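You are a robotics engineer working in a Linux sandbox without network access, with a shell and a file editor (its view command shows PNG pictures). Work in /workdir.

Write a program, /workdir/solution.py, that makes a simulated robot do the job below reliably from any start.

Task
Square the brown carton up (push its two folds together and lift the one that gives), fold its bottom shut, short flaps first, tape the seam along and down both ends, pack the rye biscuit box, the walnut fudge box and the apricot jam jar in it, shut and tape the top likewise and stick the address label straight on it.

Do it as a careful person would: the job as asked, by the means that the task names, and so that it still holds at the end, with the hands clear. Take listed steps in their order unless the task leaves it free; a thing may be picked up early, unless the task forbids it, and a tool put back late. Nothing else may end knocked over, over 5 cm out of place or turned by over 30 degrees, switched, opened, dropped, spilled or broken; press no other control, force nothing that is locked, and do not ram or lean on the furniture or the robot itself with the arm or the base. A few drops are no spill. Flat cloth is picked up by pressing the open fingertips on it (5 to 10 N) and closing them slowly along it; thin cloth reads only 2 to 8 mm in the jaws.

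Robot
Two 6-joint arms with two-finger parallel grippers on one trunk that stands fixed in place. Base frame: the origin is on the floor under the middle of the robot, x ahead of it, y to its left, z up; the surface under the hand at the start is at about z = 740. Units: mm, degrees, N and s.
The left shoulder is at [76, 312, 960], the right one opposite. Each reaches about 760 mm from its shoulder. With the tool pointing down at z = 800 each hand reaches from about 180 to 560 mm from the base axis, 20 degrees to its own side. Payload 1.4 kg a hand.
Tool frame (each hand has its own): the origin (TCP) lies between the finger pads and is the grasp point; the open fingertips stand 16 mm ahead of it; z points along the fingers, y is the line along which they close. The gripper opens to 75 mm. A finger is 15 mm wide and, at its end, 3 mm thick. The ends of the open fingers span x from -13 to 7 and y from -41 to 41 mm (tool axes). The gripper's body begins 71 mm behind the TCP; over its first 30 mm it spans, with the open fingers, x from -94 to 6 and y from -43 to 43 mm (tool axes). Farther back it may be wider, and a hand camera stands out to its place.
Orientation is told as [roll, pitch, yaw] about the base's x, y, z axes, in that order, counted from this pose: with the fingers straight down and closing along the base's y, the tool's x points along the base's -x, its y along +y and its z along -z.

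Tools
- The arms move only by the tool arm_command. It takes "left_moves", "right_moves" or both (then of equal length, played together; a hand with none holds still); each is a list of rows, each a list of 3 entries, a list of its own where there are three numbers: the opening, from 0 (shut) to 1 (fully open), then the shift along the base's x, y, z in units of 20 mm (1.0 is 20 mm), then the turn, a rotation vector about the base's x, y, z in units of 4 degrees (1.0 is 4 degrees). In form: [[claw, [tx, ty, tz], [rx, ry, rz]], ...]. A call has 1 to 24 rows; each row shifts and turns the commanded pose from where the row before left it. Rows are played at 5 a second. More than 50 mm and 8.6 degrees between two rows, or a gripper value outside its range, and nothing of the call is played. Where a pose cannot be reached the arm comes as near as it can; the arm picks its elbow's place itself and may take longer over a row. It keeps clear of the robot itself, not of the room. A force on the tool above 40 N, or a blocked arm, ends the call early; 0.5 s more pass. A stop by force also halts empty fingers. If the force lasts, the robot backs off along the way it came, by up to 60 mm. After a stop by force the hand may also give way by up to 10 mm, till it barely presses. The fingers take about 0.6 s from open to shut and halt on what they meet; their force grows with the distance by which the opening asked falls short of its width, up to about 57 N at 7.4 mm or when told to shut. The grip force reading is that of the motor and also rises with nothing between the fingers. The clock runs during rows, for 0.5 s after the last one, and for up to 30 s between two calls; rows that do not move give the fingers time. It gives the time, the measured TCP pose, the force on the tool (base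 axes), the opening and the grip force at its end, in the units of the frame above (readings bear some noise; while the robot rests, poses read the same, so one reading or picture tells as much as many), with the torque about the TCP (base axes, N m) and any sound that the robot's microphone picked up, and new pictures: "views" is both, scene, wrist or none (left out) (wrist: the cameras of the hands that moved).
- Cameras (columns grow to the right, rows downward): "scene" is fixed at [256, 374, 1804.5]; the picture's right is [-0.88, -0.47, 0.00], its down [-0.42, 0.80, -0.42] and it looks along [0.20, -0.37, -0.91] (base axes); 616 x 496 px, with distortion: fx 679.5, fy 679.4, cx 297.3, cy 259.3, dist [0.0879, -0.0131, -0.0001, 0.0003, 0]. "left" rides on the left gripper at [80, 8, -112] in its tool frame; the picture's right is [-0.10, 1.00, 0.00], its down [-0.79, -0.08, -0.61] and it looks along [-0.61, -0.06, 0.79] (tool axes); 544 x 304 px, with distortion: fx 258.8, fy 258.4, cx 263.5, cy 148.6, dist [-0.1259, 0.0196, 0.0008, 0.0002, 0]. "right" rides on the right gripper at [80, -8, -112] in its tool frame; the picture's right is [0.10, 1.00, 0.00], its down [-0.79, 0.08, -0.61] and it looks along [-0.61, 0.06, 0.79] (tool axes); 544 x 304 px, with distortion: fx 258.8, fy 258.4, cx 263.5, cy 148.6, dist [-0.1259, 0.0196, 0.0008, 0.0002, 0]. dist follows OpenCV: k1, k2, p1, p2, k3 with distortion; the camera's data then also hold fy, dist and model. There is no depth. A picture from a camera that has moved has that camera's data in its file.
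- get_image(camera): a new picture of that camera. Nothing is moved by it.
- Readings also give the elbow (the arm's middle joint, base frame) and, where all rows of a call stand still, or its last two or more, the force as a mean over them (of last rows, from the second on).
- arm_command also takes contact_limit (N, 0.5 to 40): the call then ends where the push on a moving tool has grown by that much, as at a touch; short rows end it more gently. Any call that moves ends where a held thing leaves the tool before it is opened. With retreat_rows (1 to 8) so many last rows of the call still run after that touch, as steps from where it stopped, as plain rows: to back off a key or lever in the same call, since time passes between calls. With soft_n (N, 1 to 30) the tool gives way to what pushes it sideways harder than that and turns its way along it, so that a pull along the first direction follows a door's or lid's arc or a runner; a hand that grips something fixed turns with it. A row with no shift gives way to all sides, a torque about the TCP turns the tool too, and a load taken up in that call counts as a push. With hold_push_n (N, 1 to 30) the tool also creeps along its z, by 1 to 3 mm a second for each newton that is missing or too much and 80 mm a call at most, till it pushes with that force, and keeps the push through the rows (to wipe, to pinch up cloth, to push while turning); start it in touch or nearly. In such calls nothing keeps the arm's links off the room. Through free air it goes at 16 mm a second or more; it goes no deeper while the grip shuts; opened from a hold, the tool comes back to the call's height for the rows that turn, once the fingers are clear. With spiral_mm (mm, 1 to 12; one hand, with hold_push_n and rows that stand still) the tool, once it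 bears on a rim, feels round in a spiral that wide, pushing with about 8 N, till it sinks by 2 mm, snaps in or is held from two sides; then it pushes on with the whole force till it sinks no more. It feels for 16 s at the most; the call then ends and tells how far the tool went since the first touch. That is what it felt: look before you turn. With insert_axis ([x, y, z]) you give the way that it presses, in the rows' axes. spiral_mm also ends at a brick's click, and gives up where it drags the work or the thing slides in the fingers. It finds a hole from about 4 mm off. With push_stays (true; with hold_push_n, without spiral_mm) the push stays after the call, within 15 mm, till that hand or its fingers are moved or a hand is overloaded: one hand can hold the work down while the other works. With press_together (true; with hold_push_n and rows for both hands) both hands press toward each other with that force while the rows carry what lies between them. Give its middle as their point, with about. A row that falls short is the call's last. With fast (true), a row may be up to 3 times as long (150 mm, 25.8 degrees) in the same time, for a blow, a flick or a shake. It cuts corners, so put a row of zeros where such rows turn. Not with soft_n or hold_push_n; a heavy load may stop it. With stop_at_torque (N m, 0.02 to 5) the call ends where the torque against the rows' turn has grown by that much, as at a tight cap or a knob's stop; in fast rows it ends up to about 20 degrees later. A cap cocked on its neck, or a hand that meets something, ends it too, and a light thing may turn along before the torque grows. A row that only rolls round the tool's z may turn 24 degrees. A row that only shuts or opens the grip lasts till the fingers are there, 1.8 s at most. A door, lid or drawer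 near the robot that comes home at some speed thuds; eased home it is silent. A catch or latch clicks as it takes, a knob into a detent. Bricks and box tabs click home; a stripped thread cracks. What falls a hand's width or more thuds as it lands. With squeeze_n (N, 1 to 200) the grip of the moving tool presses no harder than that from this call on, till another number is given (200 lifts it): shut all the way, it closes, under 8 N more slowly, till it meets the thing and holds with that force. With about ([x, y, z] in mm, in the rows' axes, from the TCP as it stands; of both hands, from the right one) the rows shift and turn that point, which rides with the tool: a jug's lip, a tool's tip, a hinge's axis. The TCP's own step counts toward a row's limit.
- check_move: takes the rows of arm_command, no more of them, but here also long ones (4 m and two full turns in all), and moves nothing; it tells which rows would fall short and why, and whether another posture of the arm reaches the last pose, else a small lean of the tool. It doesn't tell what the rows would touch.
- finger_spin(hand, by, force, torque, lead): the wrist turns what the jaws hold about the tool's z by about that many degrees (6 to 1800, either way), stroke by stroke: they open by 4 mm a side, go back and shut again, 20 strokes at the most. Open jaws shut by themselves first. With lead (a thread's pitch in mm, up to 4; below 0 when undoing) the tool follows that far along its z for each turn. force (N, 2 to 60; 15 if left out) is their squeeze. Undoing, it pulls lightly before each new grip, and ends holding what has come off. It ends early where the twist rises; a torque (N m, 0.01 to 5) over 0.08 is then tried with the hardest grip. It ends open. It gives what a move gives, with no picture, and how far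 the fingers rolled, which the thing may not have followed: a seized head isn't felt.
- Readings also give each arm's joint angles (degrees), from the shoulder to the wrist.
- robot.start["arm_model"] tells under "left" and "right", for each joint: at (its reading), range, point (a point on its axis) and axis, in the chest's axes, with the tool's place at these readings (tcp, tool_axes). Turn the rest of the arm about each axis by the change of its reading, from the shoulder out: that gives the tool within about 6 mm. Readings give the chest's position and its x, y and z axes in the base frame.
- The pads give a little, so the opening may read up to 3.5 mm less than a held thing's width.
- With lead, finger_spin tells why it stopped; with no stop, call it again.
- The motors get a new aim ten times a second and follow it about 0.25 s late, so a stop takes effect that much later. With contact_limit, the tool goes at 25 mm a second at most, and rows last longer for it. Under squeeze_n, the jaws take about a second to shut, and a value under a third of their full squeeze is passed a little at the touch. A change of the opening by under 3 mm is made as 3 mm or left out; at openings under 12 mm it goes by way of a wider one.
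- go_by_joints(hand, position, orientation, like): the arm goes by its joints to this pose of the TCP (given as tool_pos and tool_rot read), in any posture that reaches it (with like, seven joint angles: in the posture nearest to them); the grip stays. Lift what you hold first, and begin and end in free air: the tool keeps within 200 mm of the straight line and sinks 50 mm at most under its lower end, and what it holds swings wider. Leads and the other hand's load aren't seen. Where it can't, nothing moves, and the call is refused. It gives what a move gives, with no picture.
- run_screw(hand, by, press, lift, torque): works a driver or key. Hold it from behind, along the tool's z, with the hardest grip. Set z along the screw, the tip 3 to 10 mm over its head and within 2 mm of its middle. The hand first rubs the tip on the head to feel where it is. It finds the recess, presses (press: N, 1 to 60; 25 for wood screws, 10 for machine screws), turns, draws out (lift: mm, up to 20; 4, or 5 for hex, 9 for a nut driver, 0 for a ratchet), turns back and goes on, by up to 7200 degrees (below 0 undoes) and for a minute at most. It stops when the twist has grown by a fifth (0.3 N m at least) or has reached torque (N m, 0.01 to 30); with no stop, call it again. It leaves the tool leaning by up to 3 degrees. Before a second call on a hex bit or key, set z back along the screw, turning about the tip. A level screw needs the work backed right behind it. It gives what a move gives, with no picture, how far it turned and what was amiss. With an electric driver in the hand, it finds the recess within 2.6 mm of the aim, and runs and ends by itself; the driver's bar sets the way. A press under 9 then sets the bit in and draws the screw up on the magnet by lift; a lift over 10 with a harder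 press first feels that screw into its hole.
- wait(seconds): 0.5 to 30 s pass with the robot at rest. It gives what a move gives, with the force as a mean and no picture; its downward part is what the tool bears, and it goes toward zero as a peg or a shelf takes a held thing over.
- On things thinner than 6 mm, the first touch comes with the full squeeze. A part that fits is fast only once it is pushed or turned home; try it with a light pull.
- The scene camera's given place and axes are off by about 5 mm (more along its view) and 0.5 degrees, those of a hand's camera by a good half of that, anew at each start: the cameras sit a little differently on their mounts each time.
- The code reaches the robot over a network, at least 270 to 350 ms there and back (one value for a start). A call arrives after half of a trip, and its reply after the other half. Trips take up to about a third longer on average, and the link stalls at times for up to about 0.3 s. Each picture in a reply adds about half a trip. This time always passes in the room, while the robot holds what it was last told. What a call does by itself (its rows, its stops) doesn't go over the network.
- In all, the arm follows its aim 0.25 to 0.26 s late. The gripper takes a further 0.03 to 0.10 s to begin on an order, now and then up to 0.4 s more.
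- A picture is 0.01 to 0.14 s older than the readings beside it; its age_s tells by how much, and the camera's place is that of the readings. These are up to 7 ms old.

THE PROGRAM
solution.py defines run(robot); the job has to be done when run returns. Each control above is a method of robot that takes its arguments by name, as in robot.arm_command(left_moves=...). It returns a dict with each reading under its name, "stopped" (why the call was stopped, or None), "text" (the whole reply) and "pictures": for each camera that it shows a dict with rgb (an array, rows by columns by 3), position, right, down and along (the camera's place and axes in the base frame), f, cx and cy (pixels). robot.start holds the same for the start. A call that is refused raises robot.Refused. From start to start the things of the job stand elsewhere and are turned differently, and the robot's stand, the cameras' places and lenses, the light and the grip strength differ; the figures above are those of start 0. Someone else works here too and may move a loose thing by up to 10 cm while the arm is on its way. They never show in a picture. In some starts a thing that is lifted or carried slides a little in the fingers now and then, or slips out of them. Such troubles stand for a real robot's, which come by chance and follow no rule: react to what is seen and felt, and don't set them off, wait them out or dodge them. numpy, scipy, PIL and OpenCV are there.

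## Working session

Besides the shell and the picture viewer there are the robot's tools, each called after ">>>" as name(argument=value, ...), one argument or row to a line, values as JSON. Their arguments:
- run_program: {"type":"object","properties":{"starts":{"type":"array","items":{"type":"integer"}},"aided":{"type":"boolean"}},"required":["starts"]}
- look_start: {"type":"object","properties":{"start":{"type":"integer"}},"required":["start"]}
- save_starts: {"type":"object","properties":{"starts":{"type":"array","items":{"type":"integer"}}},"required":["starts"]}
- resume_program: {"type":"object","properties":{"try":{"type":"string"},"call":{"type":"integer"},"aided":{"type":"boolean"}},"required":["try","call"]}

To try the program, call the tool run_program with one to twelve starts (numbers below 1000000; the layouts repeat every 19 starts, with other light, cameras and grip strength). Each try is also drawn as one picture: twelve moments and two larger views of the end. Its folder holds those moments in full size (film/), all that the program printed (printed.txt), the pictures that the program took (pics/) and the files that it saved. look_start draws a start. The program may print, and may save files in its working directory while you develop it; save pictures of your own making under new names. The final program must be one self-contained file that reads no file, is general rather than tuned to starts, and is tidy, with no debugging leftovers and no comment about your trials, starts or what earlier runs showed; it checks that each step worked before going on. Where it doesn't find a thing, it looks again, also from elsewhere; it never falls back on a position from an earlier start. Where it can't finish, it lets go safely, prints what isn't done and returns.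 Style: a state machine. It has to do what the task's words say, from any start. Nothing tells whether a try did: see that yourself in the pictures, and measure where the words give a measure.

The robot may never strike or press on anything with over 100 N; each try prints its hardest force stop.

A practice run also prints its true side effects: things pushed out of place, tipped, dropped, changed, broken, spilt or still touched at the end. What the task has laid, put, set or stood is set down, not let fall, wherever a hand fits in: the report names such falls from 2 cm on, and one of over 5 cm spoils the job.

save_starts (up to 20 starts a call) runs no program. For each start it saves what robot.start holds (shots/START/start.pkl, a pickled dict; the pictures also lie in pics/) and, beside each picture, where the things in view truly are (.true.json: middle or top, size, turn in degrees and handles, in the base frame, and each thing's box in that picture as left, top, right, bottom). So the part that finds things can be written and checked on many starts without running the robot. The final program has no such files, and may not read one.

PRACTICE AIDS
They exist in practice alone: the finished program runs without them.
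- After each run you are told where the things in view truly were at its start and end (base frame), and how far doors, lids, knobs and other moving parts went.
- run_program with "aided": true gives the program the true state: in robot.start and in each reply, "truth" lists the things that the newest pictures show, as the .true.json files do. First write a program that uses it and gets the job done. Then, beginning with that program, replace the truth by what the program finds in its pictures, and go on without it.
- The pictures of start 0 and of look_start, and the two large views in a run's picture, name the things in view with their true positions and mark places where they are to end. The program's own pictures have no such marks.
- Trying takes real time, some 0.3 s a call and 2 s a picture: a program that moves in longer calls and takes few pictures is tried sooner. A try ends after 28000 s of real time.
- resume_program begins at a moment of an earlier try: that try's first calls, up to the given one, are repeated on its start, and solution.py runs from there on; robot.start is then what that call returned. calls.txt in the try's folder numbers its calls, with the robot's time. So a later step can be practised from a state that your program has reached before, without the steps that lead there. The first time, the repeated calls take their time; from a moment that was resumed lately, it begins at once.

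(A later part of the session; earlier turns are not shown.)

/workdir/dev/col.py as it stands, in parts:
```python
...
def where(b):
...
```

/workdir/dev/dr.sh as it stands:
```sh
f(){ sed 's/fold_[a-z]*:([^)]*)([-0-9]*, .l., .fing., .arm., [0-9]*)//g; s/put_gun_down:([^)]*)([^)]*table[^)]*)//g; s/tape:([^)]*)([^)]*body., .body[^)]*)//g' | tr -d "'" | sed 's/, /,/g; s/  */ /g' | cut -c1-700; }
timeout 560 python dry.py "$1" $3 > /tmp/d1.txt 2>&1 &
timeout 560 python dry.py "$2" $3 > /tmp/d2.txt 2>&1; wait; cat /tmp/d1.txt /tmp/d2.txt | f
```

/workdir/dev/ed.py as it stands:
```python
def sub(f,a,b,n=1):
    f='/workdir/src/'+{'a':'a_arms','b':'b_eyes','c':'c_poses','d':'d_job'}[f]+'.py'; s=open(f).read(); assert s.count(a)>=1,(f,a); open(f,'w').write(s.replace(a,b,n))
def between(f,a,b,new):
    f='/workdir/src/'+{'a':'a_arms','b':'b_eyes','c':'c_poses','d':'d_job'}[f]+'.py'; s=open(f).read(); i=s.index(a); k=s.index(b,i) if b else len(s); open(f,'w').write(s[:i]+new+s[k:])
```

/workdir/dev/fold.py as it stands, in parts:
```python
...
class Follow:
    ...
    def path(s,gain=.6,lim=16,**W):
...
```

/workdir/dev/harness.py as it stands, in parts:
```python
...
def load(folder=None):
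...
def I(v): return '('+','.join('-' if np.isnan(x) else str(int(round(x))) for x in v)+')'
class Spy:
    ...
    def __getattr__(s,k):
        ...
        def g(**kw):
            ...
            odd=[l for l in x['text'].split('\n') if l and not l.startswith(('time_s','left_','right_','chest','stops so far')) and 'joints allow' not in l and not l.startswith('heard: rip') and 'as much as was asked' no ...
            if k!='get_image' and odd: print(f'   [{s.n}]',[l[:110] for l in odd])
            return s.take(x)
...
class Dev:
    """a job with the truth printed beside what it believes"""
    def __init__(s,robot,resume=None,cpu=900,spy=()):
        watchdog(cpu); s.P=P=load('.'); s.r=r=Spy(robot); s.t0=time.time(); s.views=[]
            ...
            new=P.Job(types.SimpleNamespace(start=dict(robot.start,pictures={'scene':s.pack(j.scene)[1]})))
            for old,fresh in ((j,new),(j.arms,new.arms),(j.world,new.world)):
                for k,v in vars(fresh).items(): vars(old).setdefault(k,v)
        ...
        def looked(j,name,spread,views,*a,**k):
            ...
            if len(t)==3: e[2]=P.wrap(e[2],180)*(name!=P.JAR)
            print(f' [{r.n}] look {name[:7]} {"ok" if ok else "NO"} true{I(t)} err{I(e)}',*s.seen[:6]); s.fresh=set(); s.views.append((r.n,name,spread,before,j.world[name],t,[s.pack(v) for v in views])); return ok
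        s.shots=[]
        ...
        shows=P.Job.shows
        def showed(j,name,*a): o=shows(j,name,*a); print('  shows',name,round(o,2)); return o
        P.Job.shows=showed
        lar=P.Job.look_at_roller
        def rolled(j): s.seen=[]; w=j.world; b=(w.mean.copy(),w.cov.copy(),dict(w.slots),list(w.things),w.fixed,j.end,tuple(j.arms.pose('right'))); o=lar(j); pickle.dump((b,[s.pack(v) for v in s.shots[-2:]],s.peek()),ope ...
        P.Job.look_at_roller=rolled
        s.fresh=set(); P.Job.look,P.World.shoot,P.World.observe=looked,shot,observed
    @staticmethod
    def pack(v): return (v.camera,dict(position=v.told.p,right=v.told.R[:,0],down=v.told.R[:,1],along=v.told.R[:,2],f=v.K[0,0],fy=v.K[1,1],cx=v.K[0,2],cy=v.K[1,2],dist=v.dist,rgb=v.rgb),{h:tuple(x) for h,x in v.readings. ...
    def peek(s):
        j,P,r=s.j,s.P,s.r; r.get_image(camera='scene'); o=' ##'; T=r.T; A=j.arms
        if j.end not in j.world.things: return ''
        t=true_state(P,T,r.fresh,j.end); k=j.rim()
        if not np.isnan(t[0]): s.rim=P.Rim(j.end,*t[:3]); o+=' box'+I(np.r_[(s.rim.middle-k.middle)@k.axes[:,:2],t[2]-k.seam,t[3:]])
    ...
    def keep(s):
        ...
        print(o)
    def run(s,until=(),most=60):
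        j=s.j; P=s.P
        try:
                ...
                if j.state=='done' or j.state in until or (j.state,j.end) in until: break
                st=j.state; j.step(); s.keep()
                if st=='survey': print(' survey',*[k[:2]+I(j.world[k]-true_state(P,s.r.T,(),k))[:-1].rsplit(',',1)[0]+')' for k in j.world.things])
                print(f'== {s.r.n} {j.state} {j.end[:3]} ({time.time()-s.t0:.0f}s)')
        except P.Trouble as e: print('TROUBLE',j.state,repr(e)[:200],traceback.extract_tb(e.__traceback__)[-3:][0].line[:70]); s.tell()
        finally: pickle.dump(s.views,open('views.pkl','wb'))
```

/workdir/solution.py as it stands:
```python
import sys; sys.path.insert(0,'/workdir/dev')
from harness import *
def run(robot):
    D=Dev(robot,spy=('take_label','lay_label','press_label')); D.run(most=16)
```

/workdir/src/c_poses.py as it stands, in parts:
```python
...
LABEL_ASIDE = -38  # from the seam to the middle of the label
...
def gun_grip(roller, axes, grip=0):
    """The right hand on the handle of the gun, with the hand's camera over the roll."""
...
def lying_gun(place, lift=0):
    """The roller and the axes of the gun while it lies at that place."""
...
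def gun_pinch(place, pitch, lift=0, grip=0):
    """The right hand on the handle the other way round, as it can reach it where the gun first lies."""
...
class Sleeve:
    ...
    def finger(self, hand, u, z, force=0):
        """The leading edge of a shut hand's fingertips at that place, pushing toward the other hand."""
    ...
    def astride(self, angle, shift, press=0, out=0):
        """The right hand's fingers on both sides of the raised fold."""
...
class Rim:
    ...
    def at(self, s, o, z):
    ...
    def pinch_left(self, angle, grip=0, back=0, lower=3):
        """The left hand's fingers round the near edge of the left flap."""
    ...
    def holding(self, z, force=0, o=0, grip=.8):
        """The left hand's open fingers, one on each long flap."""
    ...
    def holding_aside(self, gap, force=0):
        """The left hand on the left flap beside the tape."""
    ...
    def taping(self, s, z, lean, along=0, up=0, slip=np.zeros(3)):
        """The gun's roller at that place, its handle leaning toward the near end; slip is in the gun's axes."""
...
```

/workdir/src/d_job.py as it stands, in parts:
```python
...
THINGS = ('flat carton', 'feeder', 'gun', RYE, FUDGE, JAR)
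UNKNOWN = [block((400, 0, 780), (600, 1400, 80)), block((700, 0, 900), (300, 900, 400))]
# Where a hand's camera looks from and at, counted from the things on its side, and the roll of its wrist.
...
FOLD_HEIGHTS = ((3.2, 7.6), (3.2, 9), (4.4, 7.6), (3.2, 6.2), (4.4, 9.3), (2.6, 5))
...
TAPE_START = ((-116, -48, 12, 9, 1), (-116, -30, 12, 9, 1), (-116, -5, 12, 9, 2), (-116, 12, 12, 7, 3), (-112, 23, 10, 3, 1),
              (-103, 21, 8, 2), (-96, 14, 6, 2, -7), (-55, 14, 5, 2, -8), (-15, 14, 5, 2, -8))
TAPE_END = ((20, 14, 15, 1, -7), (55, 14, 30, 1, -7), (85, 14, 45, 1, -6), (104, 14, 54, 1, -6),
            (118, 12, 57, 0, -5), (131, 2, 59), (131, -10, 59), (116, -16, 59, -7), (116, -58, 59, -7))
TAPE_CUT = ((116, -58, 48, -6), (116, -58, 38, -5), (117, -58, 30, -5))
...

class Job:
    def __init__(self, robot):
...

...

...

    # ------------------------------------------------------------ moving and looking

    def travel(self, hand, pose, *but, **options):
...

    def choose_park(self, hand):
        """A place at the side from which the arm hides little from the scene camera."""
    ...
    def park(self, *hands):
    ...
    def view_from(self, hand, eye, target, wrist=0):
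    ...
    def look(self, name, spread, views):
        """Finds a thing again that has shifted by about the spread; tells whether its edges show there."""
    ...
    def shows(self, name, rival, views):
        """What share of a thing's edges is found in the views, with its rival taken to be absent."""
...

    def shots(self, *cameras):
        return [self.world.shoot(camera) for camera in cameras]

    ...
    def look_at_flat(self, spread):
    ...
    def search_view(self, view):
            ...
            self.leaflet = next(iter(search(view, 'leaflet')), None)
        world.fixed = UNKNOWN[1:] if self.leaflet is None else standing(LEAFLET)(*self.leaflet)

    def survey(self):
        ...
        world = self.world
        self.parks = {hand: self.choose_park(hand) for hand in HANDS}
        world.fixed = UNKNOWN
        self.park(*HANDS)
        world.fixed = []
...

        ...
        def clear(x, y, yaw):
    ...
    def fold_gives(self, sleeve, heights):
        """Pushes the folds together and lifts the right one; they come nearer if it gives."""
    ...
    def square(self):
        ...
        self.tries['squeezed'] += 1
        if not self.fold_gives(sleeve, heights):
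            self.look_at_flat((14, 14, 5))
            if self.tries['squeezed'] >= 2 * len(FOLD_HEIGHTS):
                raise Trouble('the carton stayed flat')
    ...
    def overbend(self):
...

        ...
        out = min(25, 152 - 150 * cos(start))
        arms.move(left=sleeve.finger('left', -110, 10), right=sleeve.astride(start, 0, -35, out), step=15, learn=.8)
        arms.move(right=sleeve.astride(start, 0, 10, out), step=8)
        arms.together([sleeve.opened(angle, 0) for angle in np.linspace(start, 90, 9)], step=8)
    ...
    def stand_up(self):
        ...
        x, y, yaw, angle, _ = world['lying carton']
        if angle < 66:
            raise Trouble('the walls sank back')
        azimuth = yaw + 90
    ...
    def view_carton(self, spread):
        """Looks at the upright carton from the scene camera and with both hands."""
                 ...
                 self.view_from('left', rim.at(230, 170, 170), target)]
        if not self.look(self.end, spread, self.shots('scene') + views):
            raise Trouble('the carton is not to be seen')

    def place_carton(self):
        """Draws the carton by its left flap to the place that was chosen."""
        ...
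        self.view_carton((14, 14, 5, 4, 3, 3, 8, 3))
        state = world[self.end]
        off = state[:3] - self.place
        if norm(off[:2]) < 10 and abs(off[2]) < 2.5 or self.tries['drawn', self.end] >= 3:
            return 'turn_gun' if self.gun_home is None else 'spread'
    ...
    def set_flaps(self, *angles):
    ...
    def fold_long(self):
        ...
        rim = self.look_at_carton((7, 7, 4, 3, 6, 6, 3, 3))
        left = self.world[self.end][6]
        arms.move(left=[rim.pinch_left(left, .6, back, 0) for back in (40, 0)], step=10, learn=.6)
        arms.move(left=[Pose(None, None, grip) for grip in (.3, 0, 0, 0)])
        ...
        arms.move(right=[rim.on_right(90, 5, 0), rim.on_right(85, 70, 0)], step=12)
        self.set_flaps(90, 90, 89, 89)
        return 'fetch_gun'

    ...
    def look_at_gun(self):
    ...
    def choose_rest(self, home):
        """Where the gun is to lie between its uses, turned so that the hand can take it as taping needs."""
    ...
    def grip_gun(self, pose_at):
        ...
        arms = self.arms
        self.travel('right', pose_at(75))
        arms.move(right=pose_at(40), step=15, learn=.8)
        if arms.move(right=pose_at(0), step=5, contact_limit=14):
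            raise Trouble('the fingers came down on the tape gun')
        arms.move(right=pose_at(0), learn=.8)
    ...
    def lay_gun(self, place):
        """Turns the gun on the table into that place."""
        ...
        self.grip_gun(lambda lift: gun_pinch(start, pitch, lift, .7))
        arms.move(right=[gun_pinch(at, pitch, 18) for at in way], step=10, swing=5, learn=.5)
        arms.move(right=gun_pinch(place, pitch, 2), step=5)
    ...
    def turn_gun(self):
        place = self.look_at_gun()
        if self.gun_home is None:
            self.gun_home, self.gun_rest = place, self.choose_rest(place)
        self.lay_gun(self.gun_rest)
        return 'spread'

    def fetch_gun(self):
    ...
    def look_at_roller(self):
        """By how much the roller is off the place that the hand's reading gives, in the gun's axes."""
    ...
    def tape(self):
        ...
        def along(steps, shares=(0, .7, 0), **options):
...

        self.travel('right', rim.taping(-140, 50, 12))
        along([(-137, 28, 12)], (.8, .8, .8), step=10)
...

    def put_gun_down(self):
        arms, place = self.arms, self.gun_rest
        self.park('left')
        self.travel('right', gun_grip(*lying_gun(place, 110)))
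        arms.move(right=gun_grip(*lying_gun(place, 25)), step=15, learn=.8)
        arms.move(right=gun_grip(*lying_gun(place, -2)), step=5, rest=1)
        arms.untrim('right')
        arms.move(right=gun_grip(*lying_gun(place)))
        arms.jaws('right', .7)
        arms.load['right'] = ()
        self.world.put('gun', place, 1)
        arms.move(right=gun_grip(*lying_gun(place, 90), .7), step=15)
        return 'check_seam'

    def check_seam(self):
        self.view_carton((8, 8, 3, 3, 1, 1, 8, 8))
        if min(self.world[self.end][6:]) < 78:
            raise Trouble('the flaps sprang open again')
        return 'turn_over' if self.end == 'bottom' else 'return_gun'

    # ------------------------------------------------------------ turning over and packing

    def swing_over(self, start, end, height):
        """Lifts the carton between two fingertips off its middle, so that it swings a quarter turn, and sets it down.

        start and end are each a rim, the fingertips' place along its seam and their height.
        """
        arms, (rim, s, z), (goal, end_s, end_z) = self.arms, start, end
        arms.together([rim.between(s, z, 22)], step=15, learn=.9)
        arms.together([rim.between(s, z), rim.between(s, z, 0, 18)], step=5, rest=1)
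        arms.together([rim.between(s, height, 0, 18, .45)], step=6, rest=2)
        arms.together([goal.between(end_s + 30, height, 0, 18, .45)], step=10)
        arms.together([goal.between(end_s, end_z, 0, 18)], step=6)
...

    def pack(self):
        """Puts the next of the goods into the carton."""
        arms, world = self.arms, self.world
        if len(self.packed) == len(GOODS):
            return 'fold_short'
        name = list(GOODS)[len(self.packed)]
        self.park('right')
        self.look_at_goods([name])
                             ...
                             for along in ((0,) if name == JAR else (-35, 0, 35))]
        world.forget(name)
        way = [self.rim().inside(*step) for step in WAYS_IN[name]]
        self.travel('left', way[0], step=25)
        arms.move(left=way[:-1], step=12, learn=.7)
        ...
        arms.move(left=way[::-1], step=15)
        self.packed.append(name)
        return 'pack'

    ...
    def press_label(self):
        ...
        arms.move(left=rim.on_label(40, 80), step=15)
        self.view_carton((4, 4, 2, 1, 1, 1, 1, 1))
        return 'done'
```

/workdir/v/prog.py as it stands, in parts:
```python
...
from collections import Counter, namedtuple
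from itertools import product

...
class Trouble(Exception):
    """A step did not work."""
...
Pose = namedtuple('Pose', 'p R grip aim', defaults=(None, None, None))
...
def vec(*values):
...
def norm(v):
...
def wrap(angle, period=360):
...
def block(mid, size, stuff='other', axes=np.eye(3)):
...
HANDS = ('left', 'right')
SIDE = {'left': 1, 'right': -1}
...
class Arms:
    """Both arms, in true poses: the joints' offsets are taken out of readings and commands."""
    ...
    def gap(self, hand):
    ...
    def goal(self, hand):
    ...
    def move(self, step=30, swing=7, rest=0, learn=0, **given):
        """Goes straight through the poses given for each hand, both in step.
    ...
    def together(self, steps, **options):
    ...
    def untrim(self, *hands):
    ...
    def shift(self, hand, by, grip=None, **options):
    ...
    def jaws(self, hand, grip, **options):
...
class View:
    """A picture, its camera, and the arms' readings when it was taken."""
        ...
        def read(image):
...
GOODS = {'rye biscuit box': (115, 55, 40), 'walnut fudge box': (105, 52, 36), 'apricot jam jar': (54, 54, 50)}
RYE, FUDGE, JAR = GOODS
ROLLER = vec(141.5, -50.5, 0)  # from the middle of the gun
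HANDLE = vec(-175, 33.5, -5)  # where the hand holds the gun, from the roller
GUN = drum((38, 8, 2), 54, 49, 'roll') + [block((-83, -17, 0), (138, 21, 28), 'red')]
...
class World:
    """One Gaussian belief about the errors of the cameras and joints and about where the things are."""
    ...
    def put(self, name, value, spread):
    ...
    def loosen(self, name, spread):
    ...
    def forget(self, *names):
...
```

View /workdir/v/a.png

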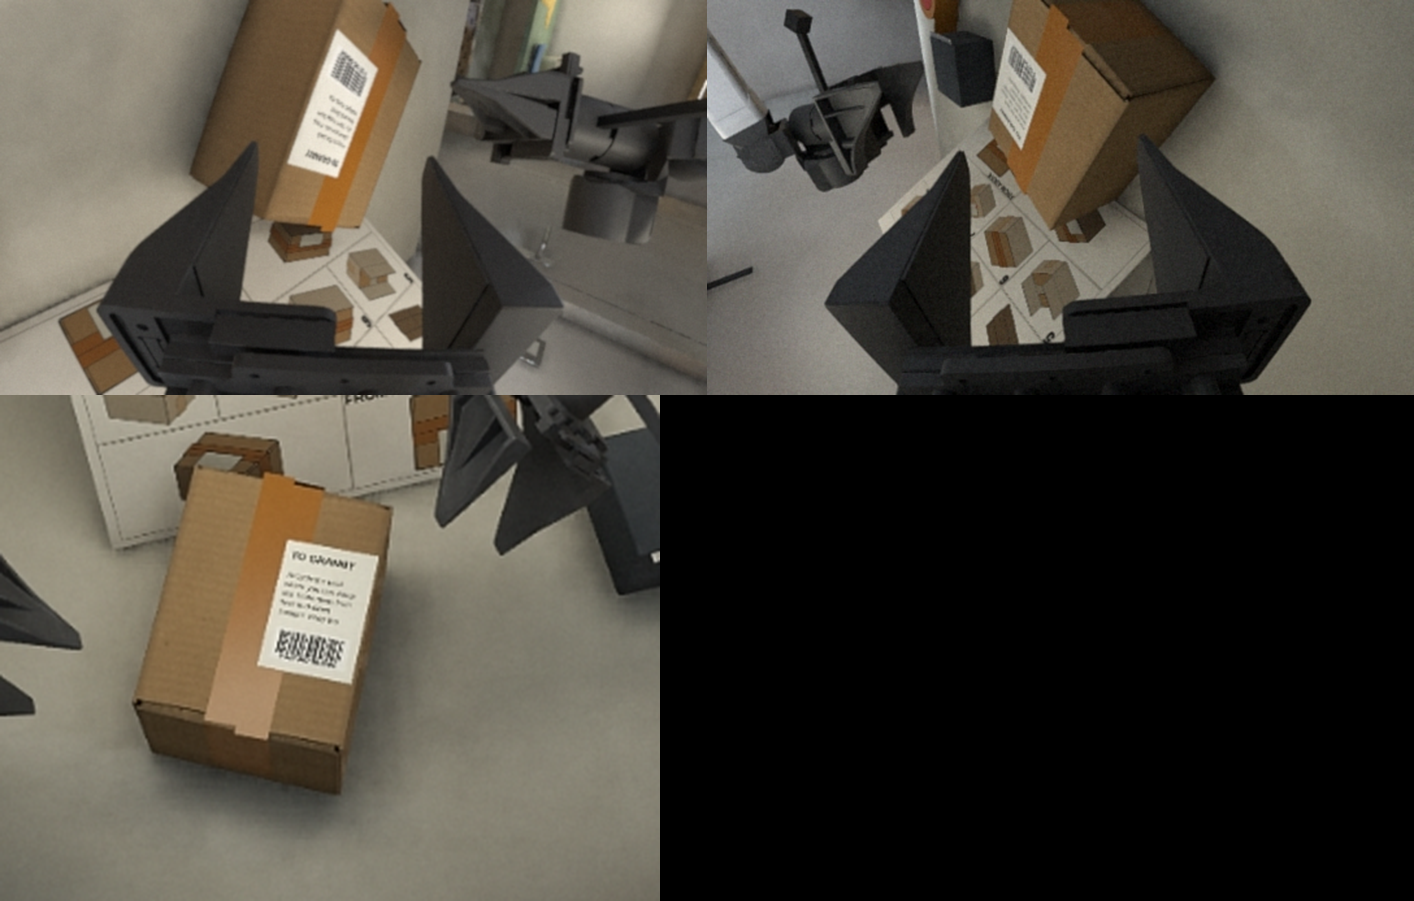

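```bash
cd /workdir/dev; cat > e.py <<'E'
from ed import *
between('d',"class Job:","    # ------------------------------------------------------------ moving and looking",'''TASKS = ('square the carton up', 'fold and tape the bottom', *(f'pack the {name}' for name in GOODS),
         'fold and tape the top', 'put the tape gun back', 'stick the label on')
# Where the job takes up again when a state has failed, if not with that same state.
RETRY = {**dict.fromkeys(('make_room', 'push_aside', 'square', 'overbend', 'stand_up', 'turn_over'), 'find_carton'),
         **dict.fromkeys(('spread', 'fold_short', 'fold_long'), 'place_carton'),
         'tape': 'put_gun_down', 'check_seam': 'place_carton', 'lay_label': 'find_label', 'take_label': 'find_label'}
MOST_FAILURES = 4


class Job:
    """Each state is a method that does one step, checks it, and gives the next state or raises Trouble."""

    def __init__(self, robot):
        self.arms = Arms(robot)
        self.world = World(self.arms)
        self.state, self.failed, self.end = 'survey', None, 'bottom'
        self.todo, self.tries = list(TASKS), Counter()
        self.scene = View('scene', robot.start['pictures']['scene'], {})
        self.parks = {hand: self.choose_park(hand) for hand in HANDS}
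        self.leaflet, self.place, self.settled = None, None, False
        self.gun_home, self.gun_rest, self.taped = None, None, False

    def run(self):
        while self.state != 'done':
            self.step()
        print('Not done: ' + '; '.join(self.todo) if self.todo else 'The parcel is packed, taped and labelled.')

    def step(self):
        try:
            self.state = getattr(self, self.state)()
        except (Trouble, self.arms.robot.Refused) as trouble:
            print(f'{self.state}: {trouble}')
            self.tries['failed', self.state, self.end] += 1
            self.failed, self.state = self.state, 'done' if self.state == 'stop' else 'recover'

    def tick(self, task):
        self.todo = [each for each in self.todo if each != task]

''')
sub('d',"""        self.parks = {hand: self.choose_park(hand) for hand in HANDS}
        world.fixed = UNKNOWN
""","""        world.fixed = UNKNOWN
""")
# folding checks
sub('d',"""        left = self.world[self.end][6]
        arms.move(left=[rim.pinch_left(left, .6, back, 0)""","""        near, far, left, _ = self.world[self.end][4:]
        if min(near, far) < 80:
            raise Trouble('a short flap is not down')
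        arms.move(left=[rim.pinch_left(left, .6, back, 0)""")
sub('d',"""        self.set_flaps(90, 90, 89, 89)
        return 'fetch_gun'""","""        if arms.pose('left').p[2] > rim.holding(10).p[2]:
            raise Trouble('the long flaps do not go down')
        self.set_flaps(90, 90, 89, 89)
        return 'fetch_gun'""")
sub('d',"""        state = world[self.end]
        off = state[:3] - self.place
""","""        self.tick(TASKS[0])
        state = world[self.end]
        off = state[:3] - self.place
""")
sub('d',"""        if angle < 66:
            raise Trouble('the walls sank back')""","""        if angle < 66:
            raise Trouble('the walls sank back')""")
# gun
sub('d',"""        self.travel('right', pose_at(75))
        arms.move(right=pose_at(40), step=15, learn=.8)
""","""        self.travel('right', pose_at(75))
        arms.move(right=pose_at(40), step=15, learn=.8)
        self.check_there('gun', 'right')
""")
sub('d',"""    def shots(self, *cameras):""","""    def check_there(self, name, *cameras):
        \"\"\"Makes sure that nobody has moved a thing while the hand was on its way.\"\"\"
        world = self.world
        before = (world.mean.copy(), world.cov.copy())
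        world.loosen(name, np.full(len(world[name]), 2))
        found, count = np.sum([world.observe(view, [name], trial=True)[name] for view in self.shots('scene', *cameras)], 0)
        world.mean, world.cov = before
        if found < .25 * count - 3:
            raise Trouble(f'the {name} is not where it was')

    def shots(self, *cameras):""")
sub('d',"""        if self.gun_home is None:
            self.gun_home, self.gun_rest = place, self.choose_rest(place)
        self.lay_gun(self.gun_rest)
        return 'spread'
""","""        self.gun_rest = self.choose_rest(place)
        self.lay_gun(self.gun_rest)
        return 'spread'

    def return_gun(self):
        off = self.look_at_gun() - self.gun_home
        if norm(off[:2]) < 18 and abs(off[2]) < 12:
            self.tick('put the tape gun back')
            return 'take_label'
        self.tries['returned'] += 1
        if self.tries['returned'] > MOST_FAILURES:
            return 'take_label'
        self.lay_gun(self.gun_home)
        return 'return_gun'
""")
sub('d',"""        arms.move(right=[gun_pinch(at, pitch, 18) for at in way]""","""        if self.gun_home is None:
            self.gun_home = start
        arms.move(right=[gun_pinch(at, pitch, 18) for at in way]""")
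between('d',"        self.travel('right', rim.taping(-140, 50, 12))","    def put_gun_down",'''        def unroll(*stretches, **options):
            """Tells whether the tape came off the roll over each of the stretches, in one piece."""
            whole = True
            for steps in stretches:
                arms.heard = ''
                along(steps, **options)
                whole &= 'rip' in arms.heard and 'snap' not in arms.heard
            return whole

        self.taped = False
        self.travel('right', rim.taping(-140, 50, 12))
        along([(-137, 28, 12)], (.8, .8, .8), step=10)
        slip, rim = self.look_at_roller(), self.rim()
        along([(-135, -15, 12)], (.7, .7, .7), step=12)
        along([(-128, -58, 12)], (.6, .8, .6), step=8)
        along(TAPE_START[:1], step=4, rest=2)
        along(TAPE_START[1:2], step=4)
        whole = unroll(TAPE_START[2:6], shares=(0, 1, 0), step=5) & unroll(TAPE_START[6:8], step=6)
        if not unroll(TAPE_START[8:], step=8):
            raise Trouble('the tape did not unroll')
        arms.untrim('left')
        arms.move(left=[rim.holding(30), Pose(rim.holding(80).p + rim.way(35, 30, 0)), rim.holding_aside(45)], step=15, learn=.8)
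        arms.move(left=[rim.holding_aside(8), rim.holding_aside(3, 16)], step=6)
        whole &= unroll(TAPE_END[:1], TAPE_END[1:2], TAPE_END[2:4], TAPE_END[4:8], TAPE_END[8:], step=7, swing=5)
        arms.heard = ''
        along(TAPE_CUT, step=6, swing=4)
        along([(145, -45, 30), (155, 60, 20)], step=15)
        arms.shift('left', rim.way(0, 40, 70), step=15)
        self.taped = whole and 'snap' in arms.heard
        return 'put_gun_down'

''')
between('d',"    def put_gun_down","    # ------------------------------------------------------------ turning over",'''    def put_gun_down(self):
        arms, place = self.arms, self.gun_rest
        self.park('left')
        if arms.load['right']:
            self.travel('right', gun_grip(*lying_gun(place, 110)))
            arms.move(right=gun_grip(*lying_gun(place, 25)), step=15, learn=.8)
            arms.move(right=gun_grip(*lying_gun(place, -2)), step=5, rest=1)
            arms.untrim('right')
            arms.move(right=gun_grip(*lying_gun(place)))
            arms.jaws('right', .7)
            arms.load['right'] = ()
            arms.move(right=gun_grip(*lying_gun(place, 90), .7), step=15)
        self.world.put('gun', place, 1)
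        return 'check_seam'

    def check_seam(self):
        """Looks whether the flaps stay shut under tape that covers the seam; if the strip is not whole, lays another."""
        views = self.view_carton((8, 8, 3, 3, 1, 1, 8, 8))
        rim = self.rim()
        if min(self.world[self.end][6:]) < 70:
            raise Trouble('the flaps sprang open again')
        self.tries['taped', self.end] += 1
        if not self.taped and self.tries['taped', self.end] < 3:
            self.set_flaps(90, 90, 90, 90)
            self.travel('left', rim.holding(50))
            self.arms.move(left=[rim.holding(10), rim.holding(2, 18)], step=6)
            return 'fetch_gun'
        self.set_flaps(90, 90, 90, 90)
        self.tick(f'fold and tape the {self.end}')
        return 'turn_over' if self.end == 'bottom' else 'return_gun'

''')
sub('d',"""        if not self.look(self.end, spread, self.shots('scene') + views):
            raise Trouble('the carton is not to be seen')

    def place_carton""","""        views = self.shots('scene') + views
        if not self.look(self.end, spread, views):
            raise Trouble('the carton is not to be seen')
        return views

    def place_carton""")
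# packing
sub('d',"""        if len(self.packed) == len(GOODS):
            return 'fold_short'
        name = list(GOODS)[len(self.packed)]
""","""        name = next((name for name in GOODS if f'pack the {name}' in self.todo), None)
        if name is None:
            return 'fold_short'
""")
sub('d',"""        self.packed.append(name)
        return 'pack'""","""        if not self.lies_inside(name):
            raise Trouble(f'the {name} is not in the carton')
        self.tick(f'pack the {name}')
        return 'pack'""")
sub('d',"""        world.forget(name)
        way = [self.rim()""","""        way = [self.rim()""")
sub('d',"self.travel('left', way[0], step=25)","self.travel('left', way[0], name, step=25)")
sub('d',"""        self.tick(f'pack the {name}')""","""        world.forget(name)
        self.tick(f'pack the {name}')""")
sub('d',"""    def pack(self):""",'''    def lies_inside(self, name):
        """Whether the colour of one of the goods shows in the carton, from above."""
        rim = self.rim()
        view = self.view_from('left', rim.at(25, 0, 230), rim.at(0, 0, -80))
        self.world.aim(view)
        floor = np.array([[rim.at(s, o, -68) for s in range(-85, 86, 4) for o in range(-65, 66, 4)]])
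        return view.share(COLOURS[name], floor)[0] > .015

    def pack(self):''')
sub('b',"RYE, FUDGE, JAR = GOODS\n","RYE, FUDGE, JAR = GOODS\nCOLOURS = {RYE: 'blue', FUDGE: 'yellow', JAR: 'yellow'}\n")
sub('d',"""        self.view_carton((4, 4, 2, 1, 1, 1, 1, 1))
        return 'done'
""",'''        views = self.view_carton((4, 4, 2, 1, 1, 1, 1, 1))
        rim = self.rim()
        world.put('label', (*rim.at(-52, LABEL_ASIDE, 2.5), rim.seam - 180, 0), 1)
        seen = self.look('label', (8, 6, .5, 4, 2), views)
        *_, pointing, dip = world['label']
        world.forget('label')
        if not seen or abs(dip) > 4:
            raise Trouble('the label does not lie flat')
        if abs(wrap(pointing - rim.seam, 180)) < 6:
            self.tick('stick the label on')
        return 'stop'

    def find_label(self):
        return 'take_label'

    # ------------------------------------------------------------ when a step has failed

    def draw_back(self, hand):
        """Takes the hand off what it works on; what it carries stays in it."""
        arms = self.arms
        arms.untrim(hand)
        p, R, grip, _ = arms.pose(hand)
        if arms.load[hand] and arms.gap(hand) < 8:
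            arms.load[hand] = ()
        if norm(p - self.parks[hand].p) > 30:
            back = 0 if arms.load[hand] else -R[:, 2] * 45
            up = Z * np.clip(1020 - p[2], 0, 70)
            with suppress(Blocked):
                arms.move(**{hand: Pose(p, R, 0 if arms.load[hand] else min(grip + .2, 1))}, rest=2)
            for to in (p + back, p + back + up):
                with suppress(Blocked):
                    arms.move(**{hand: Pose(to, R)}, step=12)

    def recover(self):
        for hand in ('right',) if self.failed == 'fetch_gun' else HANDS:
            self.draw_back(hand)
        if self.failed == 'recover' or self.tries['failed', self.failed, self.end] > MOST_FAILURES:
            return 'stop'
        return RETRY.get(self.failed, self.failed)

    def find_carton(self):
        """Finds out whether the carton is flat, lies open or stands, and where."""
        world = self.world
        known = {name: world[name] for name in CARTONS if name in world.slots}
        self.park(*HANDS)
        world.forget(*CARTONS)
        middle = vec(430, 30, 800)
        x, y, yaw = known.get('lying carton', known['flat carton'])[:3]
        if TASKS[0] in self.todo:
            guesses = [('flat carton', (x, y, yaw), (12, 12, 5))]
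            guesses += [('lying carton', (x, y, yaw, angle, 0), (12, 12, 5, 12, 8)) for angle in (35, 60, 85)]
            guesses += [('bottom', (*self.place, 0, 0, 0, 0, 0), (14, 14, 5, 4, 3, 3, 8, 3))] * (self.failed == 'stand_up')
        else:
            guesses = [('bottom', known['bottom'], (14, 14, 5, 2, 1, 1, 1, 1)),
                       ('top', (*self.place, 0, 0, 0, 0, 0), (14, 14, 5, 4, 3, 3, 3, 3))]
        views = self.shots('scene')
        world.fixed, fixed = world.fixed + [block(middle, (400, 500, 260))], world.fixed
        try:
            views += [self.view_from(hand, middle + vec(-90, 190 * SIDE[hand], 300), middle) for hand in HANDS]
        finally:
            world.fixed = fixed
        best = (0, None, None)
        for name, state, spread in guesses:
            world.put(name, state, spread)
            if world.locate(views[0], name, spread) and self.look(name, np.divide(spread, 3), views):
                best = max(best, (self.shows(name, name, views), name, tuple(world[name])))
            world.forget(name)
        share, name, state = best
        if share < .35:
            raise Trouble('the carton is not to be seen')
        world.put(name, state, 1)
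        if name == 'lying carton':
            return 'overbend' if state[3] < 70 else 'stand_up'
        if name == 'flat carton':
            return 'make_room'
        self.end = name
        return 'turn_over' if name == 'bottom' and TASKS[1] not in self.todo else 'place_carton'

    def stop(self):
        """Sets down what the hands hold, and takes them clear."""
        if self.arms.load['right'] and self.arms.gap('right') > 8:
            self.put_gun_down()
        self.park(*HANDS)
        return 'done'
''')
sub('d',"UNKNOWN = [","CARTONS = ('flat carton', 'lying carton', 'bottom', 'top')\nUNKNOWN = [")
sub('a',"from itertools import product","from contextlib import suppress\nfrom itertools import product")
sub('d',"""        arms.move(left=sleeve.finger('left', -110, 10), right=sleeve.astride(start, 0, -35, out), step=15, learn=.8)
""","""        ready = {'left': sleeve.finger('left', -110, 10), 'right': sleeve.astride(start, 0, -35, out)}
        for hand, pose in ready.items():
            if self.failed is not None and norm(arms.goal(hand).p - pose.p) > 110:
                self.travel(hand, pose._replace(p=pose.p + Z * 30))
        arms.together([ready], step=15, learn=.8)
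""")
sub('d',"""        if not self.fold_gives(sleeve, heights):
            self.look_at_flat((14, 14, 5))
            if self.tries['squeezed'] >= 2 * len(FOLD_HEIGHTS):""","""        if not self.fold_gives(sleeve, heights):
            self.look_at_flat((14, 14, 5))
            if self.tries['squeezed'] >= 2 * len(FOLD_HEIGHTS):""")
E
python e.py; python - <<'E'
s=open('/workdir/dev/harness.py').read()
s=s.replace("""                st=j.state; j.step(); s.keep()
""","""                st=j.state; j.step(); s.keep()
                if j.state=='recover':
                    print('  TROUBLE',s.r.n,s.peek()); s.troubles+=1
                    if s.troubles>troubles: break
                if st=='tape': print('  taped',j.taped)
""").replace("def run(s,until=(),most=60):\n        j=s.j; P=s.P","def run(s,until=(),most=60,troubles=6):\n        j=s.j; P=s.P; s.troubles=0")
s=s.replace("""print(f'== {s.r.n} {j.state} {j.end[:3]} ({time.time()-s.t0:.0f}s)')""","""print(f'== {s.r.n} {j.state}')""")
s=s.replace("""        finally: pickle.dump(s.views""","""        finally: print('todo',j.todo,f'{time.time()-s.t0:.0f}s cpu {time.process_time():.0f}'); pickle.dump(s.views""")
# quiet looks: details go to looks.txt, only bad ones are printed
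s=s.replace("""            print(f' [{r.n}] look {name[:7]} {"ok" if ok else "NO"} true{I(t)} err{I(e)}',*s.seen[:6]); s.fresh""","""            line=f' [{r.n}] look {name[:7]} {"ok" if ok else "NO"} true{I(t)} err{I(e)} '+' '.join(s.seen[:6]); log.write(line+'\\n')
            if not ok or s.loud or np.nanmax(np.r_[0,np.abs(e[:2])])>20: print(line)
            s.fresh""")
s=s.replace("def __init__(s,robot,resume=None,cpu=900,spy=()):","def __init__(s,robot,resume=None,cpu=1500,spy=(),loud=False):\n        s.loud=loud")
s=s.replace("print(f' [{r.n}] slip',I(o),*s.seen,s.peek()); return o","log.write(f' [{r.n}] slip {I(o)} {s.peek()}\\n'); return o")
s=s.replace("def showed(j,name,*a): o=shows(j,name,*a); print('  shows',name,round(o,2)); return o","def showed(j,name,*a): o=shows(j,name,*a); log.write(f'  shows {name} {o:.2f}\\n'); return o")
s=s.replace("""if k!='get_image' and odd: print(f'   [{s.n}]',[l[:110] for l in odd])""","""if k!='get_image' and odd and odd!=['heard: snap']: print(f'   [{s.n}]',[l[:90] for l in odd])""")
s=s.replace("""            for old,fresh in ((j,new)""","""            if 'todo' not in vars(j): j.todo=list(P.TASKS)[(0 if 'bottom' not in j.world.slots else 1 if j.end=='bottom' else 2+len(j.packed)):]
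            for old,fresh in ((j,new)""")
s=s.replace("""        P.Job.look_at_roller=rolled""","""        P.Job.look_at_roller=rolled
        share=P.View.share
        def shared(v,stuff,pts):
            o=share(v,stuff,pts)
            if len(o)<20: log.write(f' [{r.n}] share {stuff} {np.round(o*100,1)}\\n'); s.views.append((r.n,'share',stuff,pts,(v.eye,v.R),None,[s.pack(v)]))
            return o
        P.View.share=shared""")
open('/workdir/dev/harness.py','w').write(s)
E
cat dry.py; cat fake.py
```

```text
from y8 import *
# dry run of the moves with the truth for eyes
def dry(n,until,verbose=False):
    j=laid(n); start=j.world['flat carton']; r=j.arms.robot; j.parks={h:j.choose_park(h) for h in HANDS}; j.settled=True; j.state='make_room'; j.park(*HANDS); out=[]
    j.fold_gives=lambda s,h:[j.arms.together([s.beside(7,h),s.squeezed(9,30,h),s.squeezed(32,16,h)])]; j.shows=lambda a,b,v:1*(a!='flat carton'); j.look=lambda *a,**k:True; j.shots=lambda *a:[]; j.look_at_roller=lambda:np.zeros(3); j.world.shoot=lambda c:None; w=[None]; r.r['text']='heard rip snap'
    j.arms.gap=lambda h:max(r.r[h+'_finger_gap'],22 if 'gun' in j.state and h=='right' else 52 if j.state=='pack' and h=='left' else 2.5)
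    pose=j.arms.pose; j.arms.pose=lambda h:pose(h)._replace(p=pose(h).p+Z*3.5*(j.state=='overbend'))
    def hook(x):
        A=j.arms; old=A.reply; A.reply=x; st={h:A.pose(h) for h in HANDS}; A.reply=old; B={k:b for k,b in things(j).items() if 'carton' not in k and k not in RIM and not (k=='gun' and 'gun' in j.state) and not (j.state=='pack' and k==list(GOODS)[min(len(j.packed),2)])}
        ld=dict(A.load); A.load['left']=(); s,c=rate(j,[st],B,ld['right']); A.load.update(ld); w[0]=[min(w[0][0],(s[0],*s[2:],r.rows)),min(w[0][1],(c[0],*c[2:],r.rows))]
    r.hook=hook
    for _ in range(60):
        if j.state=='done' or j.state in until: break
        st=j.state; w[0]=[(99,),(99,)]; t=time.time()
        try: j.step()
        except Trouble as e: out.append(f'{st} TROUBLE {e}'); break
        if verbose or w[0][0][0]<2 or w[0][1][0]<3: out.append(f'{st}:{w[0][0]}{w[0][1]}')
    out.append(I(j.world['flat carton']-start)); return j,out
if __name__=='__main__':
    for n in eval(sys.argv[1]):
        j,o=dry(n,sys.argv[2:]); print(n,j.place,j.gun_home,j.gun_rest,j.arms.robot.rows,*o,flush=True)
"""a robot that does as told, for dry runs"""
import pickle,numpy as np
from scipy.spatial.transform import Rotation as Rot
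class Fake:
    class Refused(Exception): pass
    def __init__(s,n,pic=None):
        s.start=pickle.load(open(f'/workdir/shots/{n}/start.pkl','rb')); s.r=dict(s.start); s.r['text']=''; s.pic=pic; s.rows=0; s.calls=0; s.hook=None
    def arm_command(s,**kw):
        s.r=dict(s.r); s.calls+=1; n=max(len(kw.get(h+'_moves',[])) for h in ('left','right')); assert 1<=n<=24
        for i in range(n):
            for h in ('left','right'):
                if h+'_moves' not in kw: continue
                g,t,w=kw[h+'_moves'][i]; assert 0<=g<=1 and np.linalg.norm(t)<=2.5 and np.linalg.norm(w)<=2.15,(g,t,w)
                s.r[h+'_tool_pos']=np.array(s.r[h+'_tool_pos'])+20*np.array(t); s.r[h+'_finger_gap']=75*g
                s.r[h+'_tool_rot']=(Rot.from_rotvec(np.radians(4*np.array(w)))*Rot.from_euler('xyz',s.r[h+'_tool_rot'],degrees=True)).as_euler('xyz',degrees=True)
            s.rows+=1
            if s.hook: s.hook(s.r)
        return s.r
    def wait(s,seconds): return s.r
    def get_image(s,camera): return {'pictures':{camera:s.start['pictures'][camera]}}
```

```bash
cd /workdir/dev; python - <<'E'
s=open('dry.py').read()
s=s.replace("r.r['text']='heard rip snap'","r.r['text']='heard rip'; j.check_there=lambda *a:None; j.lies_inside=lambda n:True; j.world.observe=lambda *a,**k:None")
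s=s.replace("list(GOODS)[min(len(j.packed),2)]","next((g for g in GOODS if 'pack the '+g in j.todo),'')").replace("and not (k=='gun' and 'gun' in j.state)","and not (k=='gun' and 'gun' in j.state) and k!='label' and not (k=='feeder' and j.state=='take_label')")
s=s.replace("        if verbose or w","        j.taped=True\n        if j.state=='recover': break\n        if verbose or w")
s=s.replace("print(n,j.place,","print(n,j.todo,j.place,")
open('dry.py','w').write(s)
E
time bash dr.sh "[7]" "[14]"
```

```text
7 [] [460. 33. 150.] [ 386. -455. 0.] [ 366. -475. 35.] 3213 (0,0,0)
14 [] [435. 48. 150.] [ 331. -429. 0.] [ 311. -449. 35.] 3333 push_aside:(16,r,4,37)(-28,l,tip,rye bi,70) square:(36,r,3,209)(-12,r,body,feeder,210) tape:(23,l,4,1275)(-1,l,upper,arm,1227) pack:(13,l,4,1821)(-12,l,fing,body,1845) (22,37,-22)
real	0m43.940s
user	1m9.216s
sys	0m0.382s
```

```bash
cd /workdir; cat > dev/stub.py <<'E'
import sys; sys.path.insert(0,'/workdir/dev')
from harness import *
def run(robot): Dev(robot,spy=('tape',)).run(most=70,troubles=4)
E
cp dev/stub.py solution.py; python - <<'E'
s=open('/workdir/dev/harness.py').read()
s=s.replace("print(f'== {s.r.n} {j.state}')","print(f'{s.r.n} {j.state};',end=' ')")
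open('/workdir/dev/harness.py','w').write(s)
E
```

```text
(no output)
```

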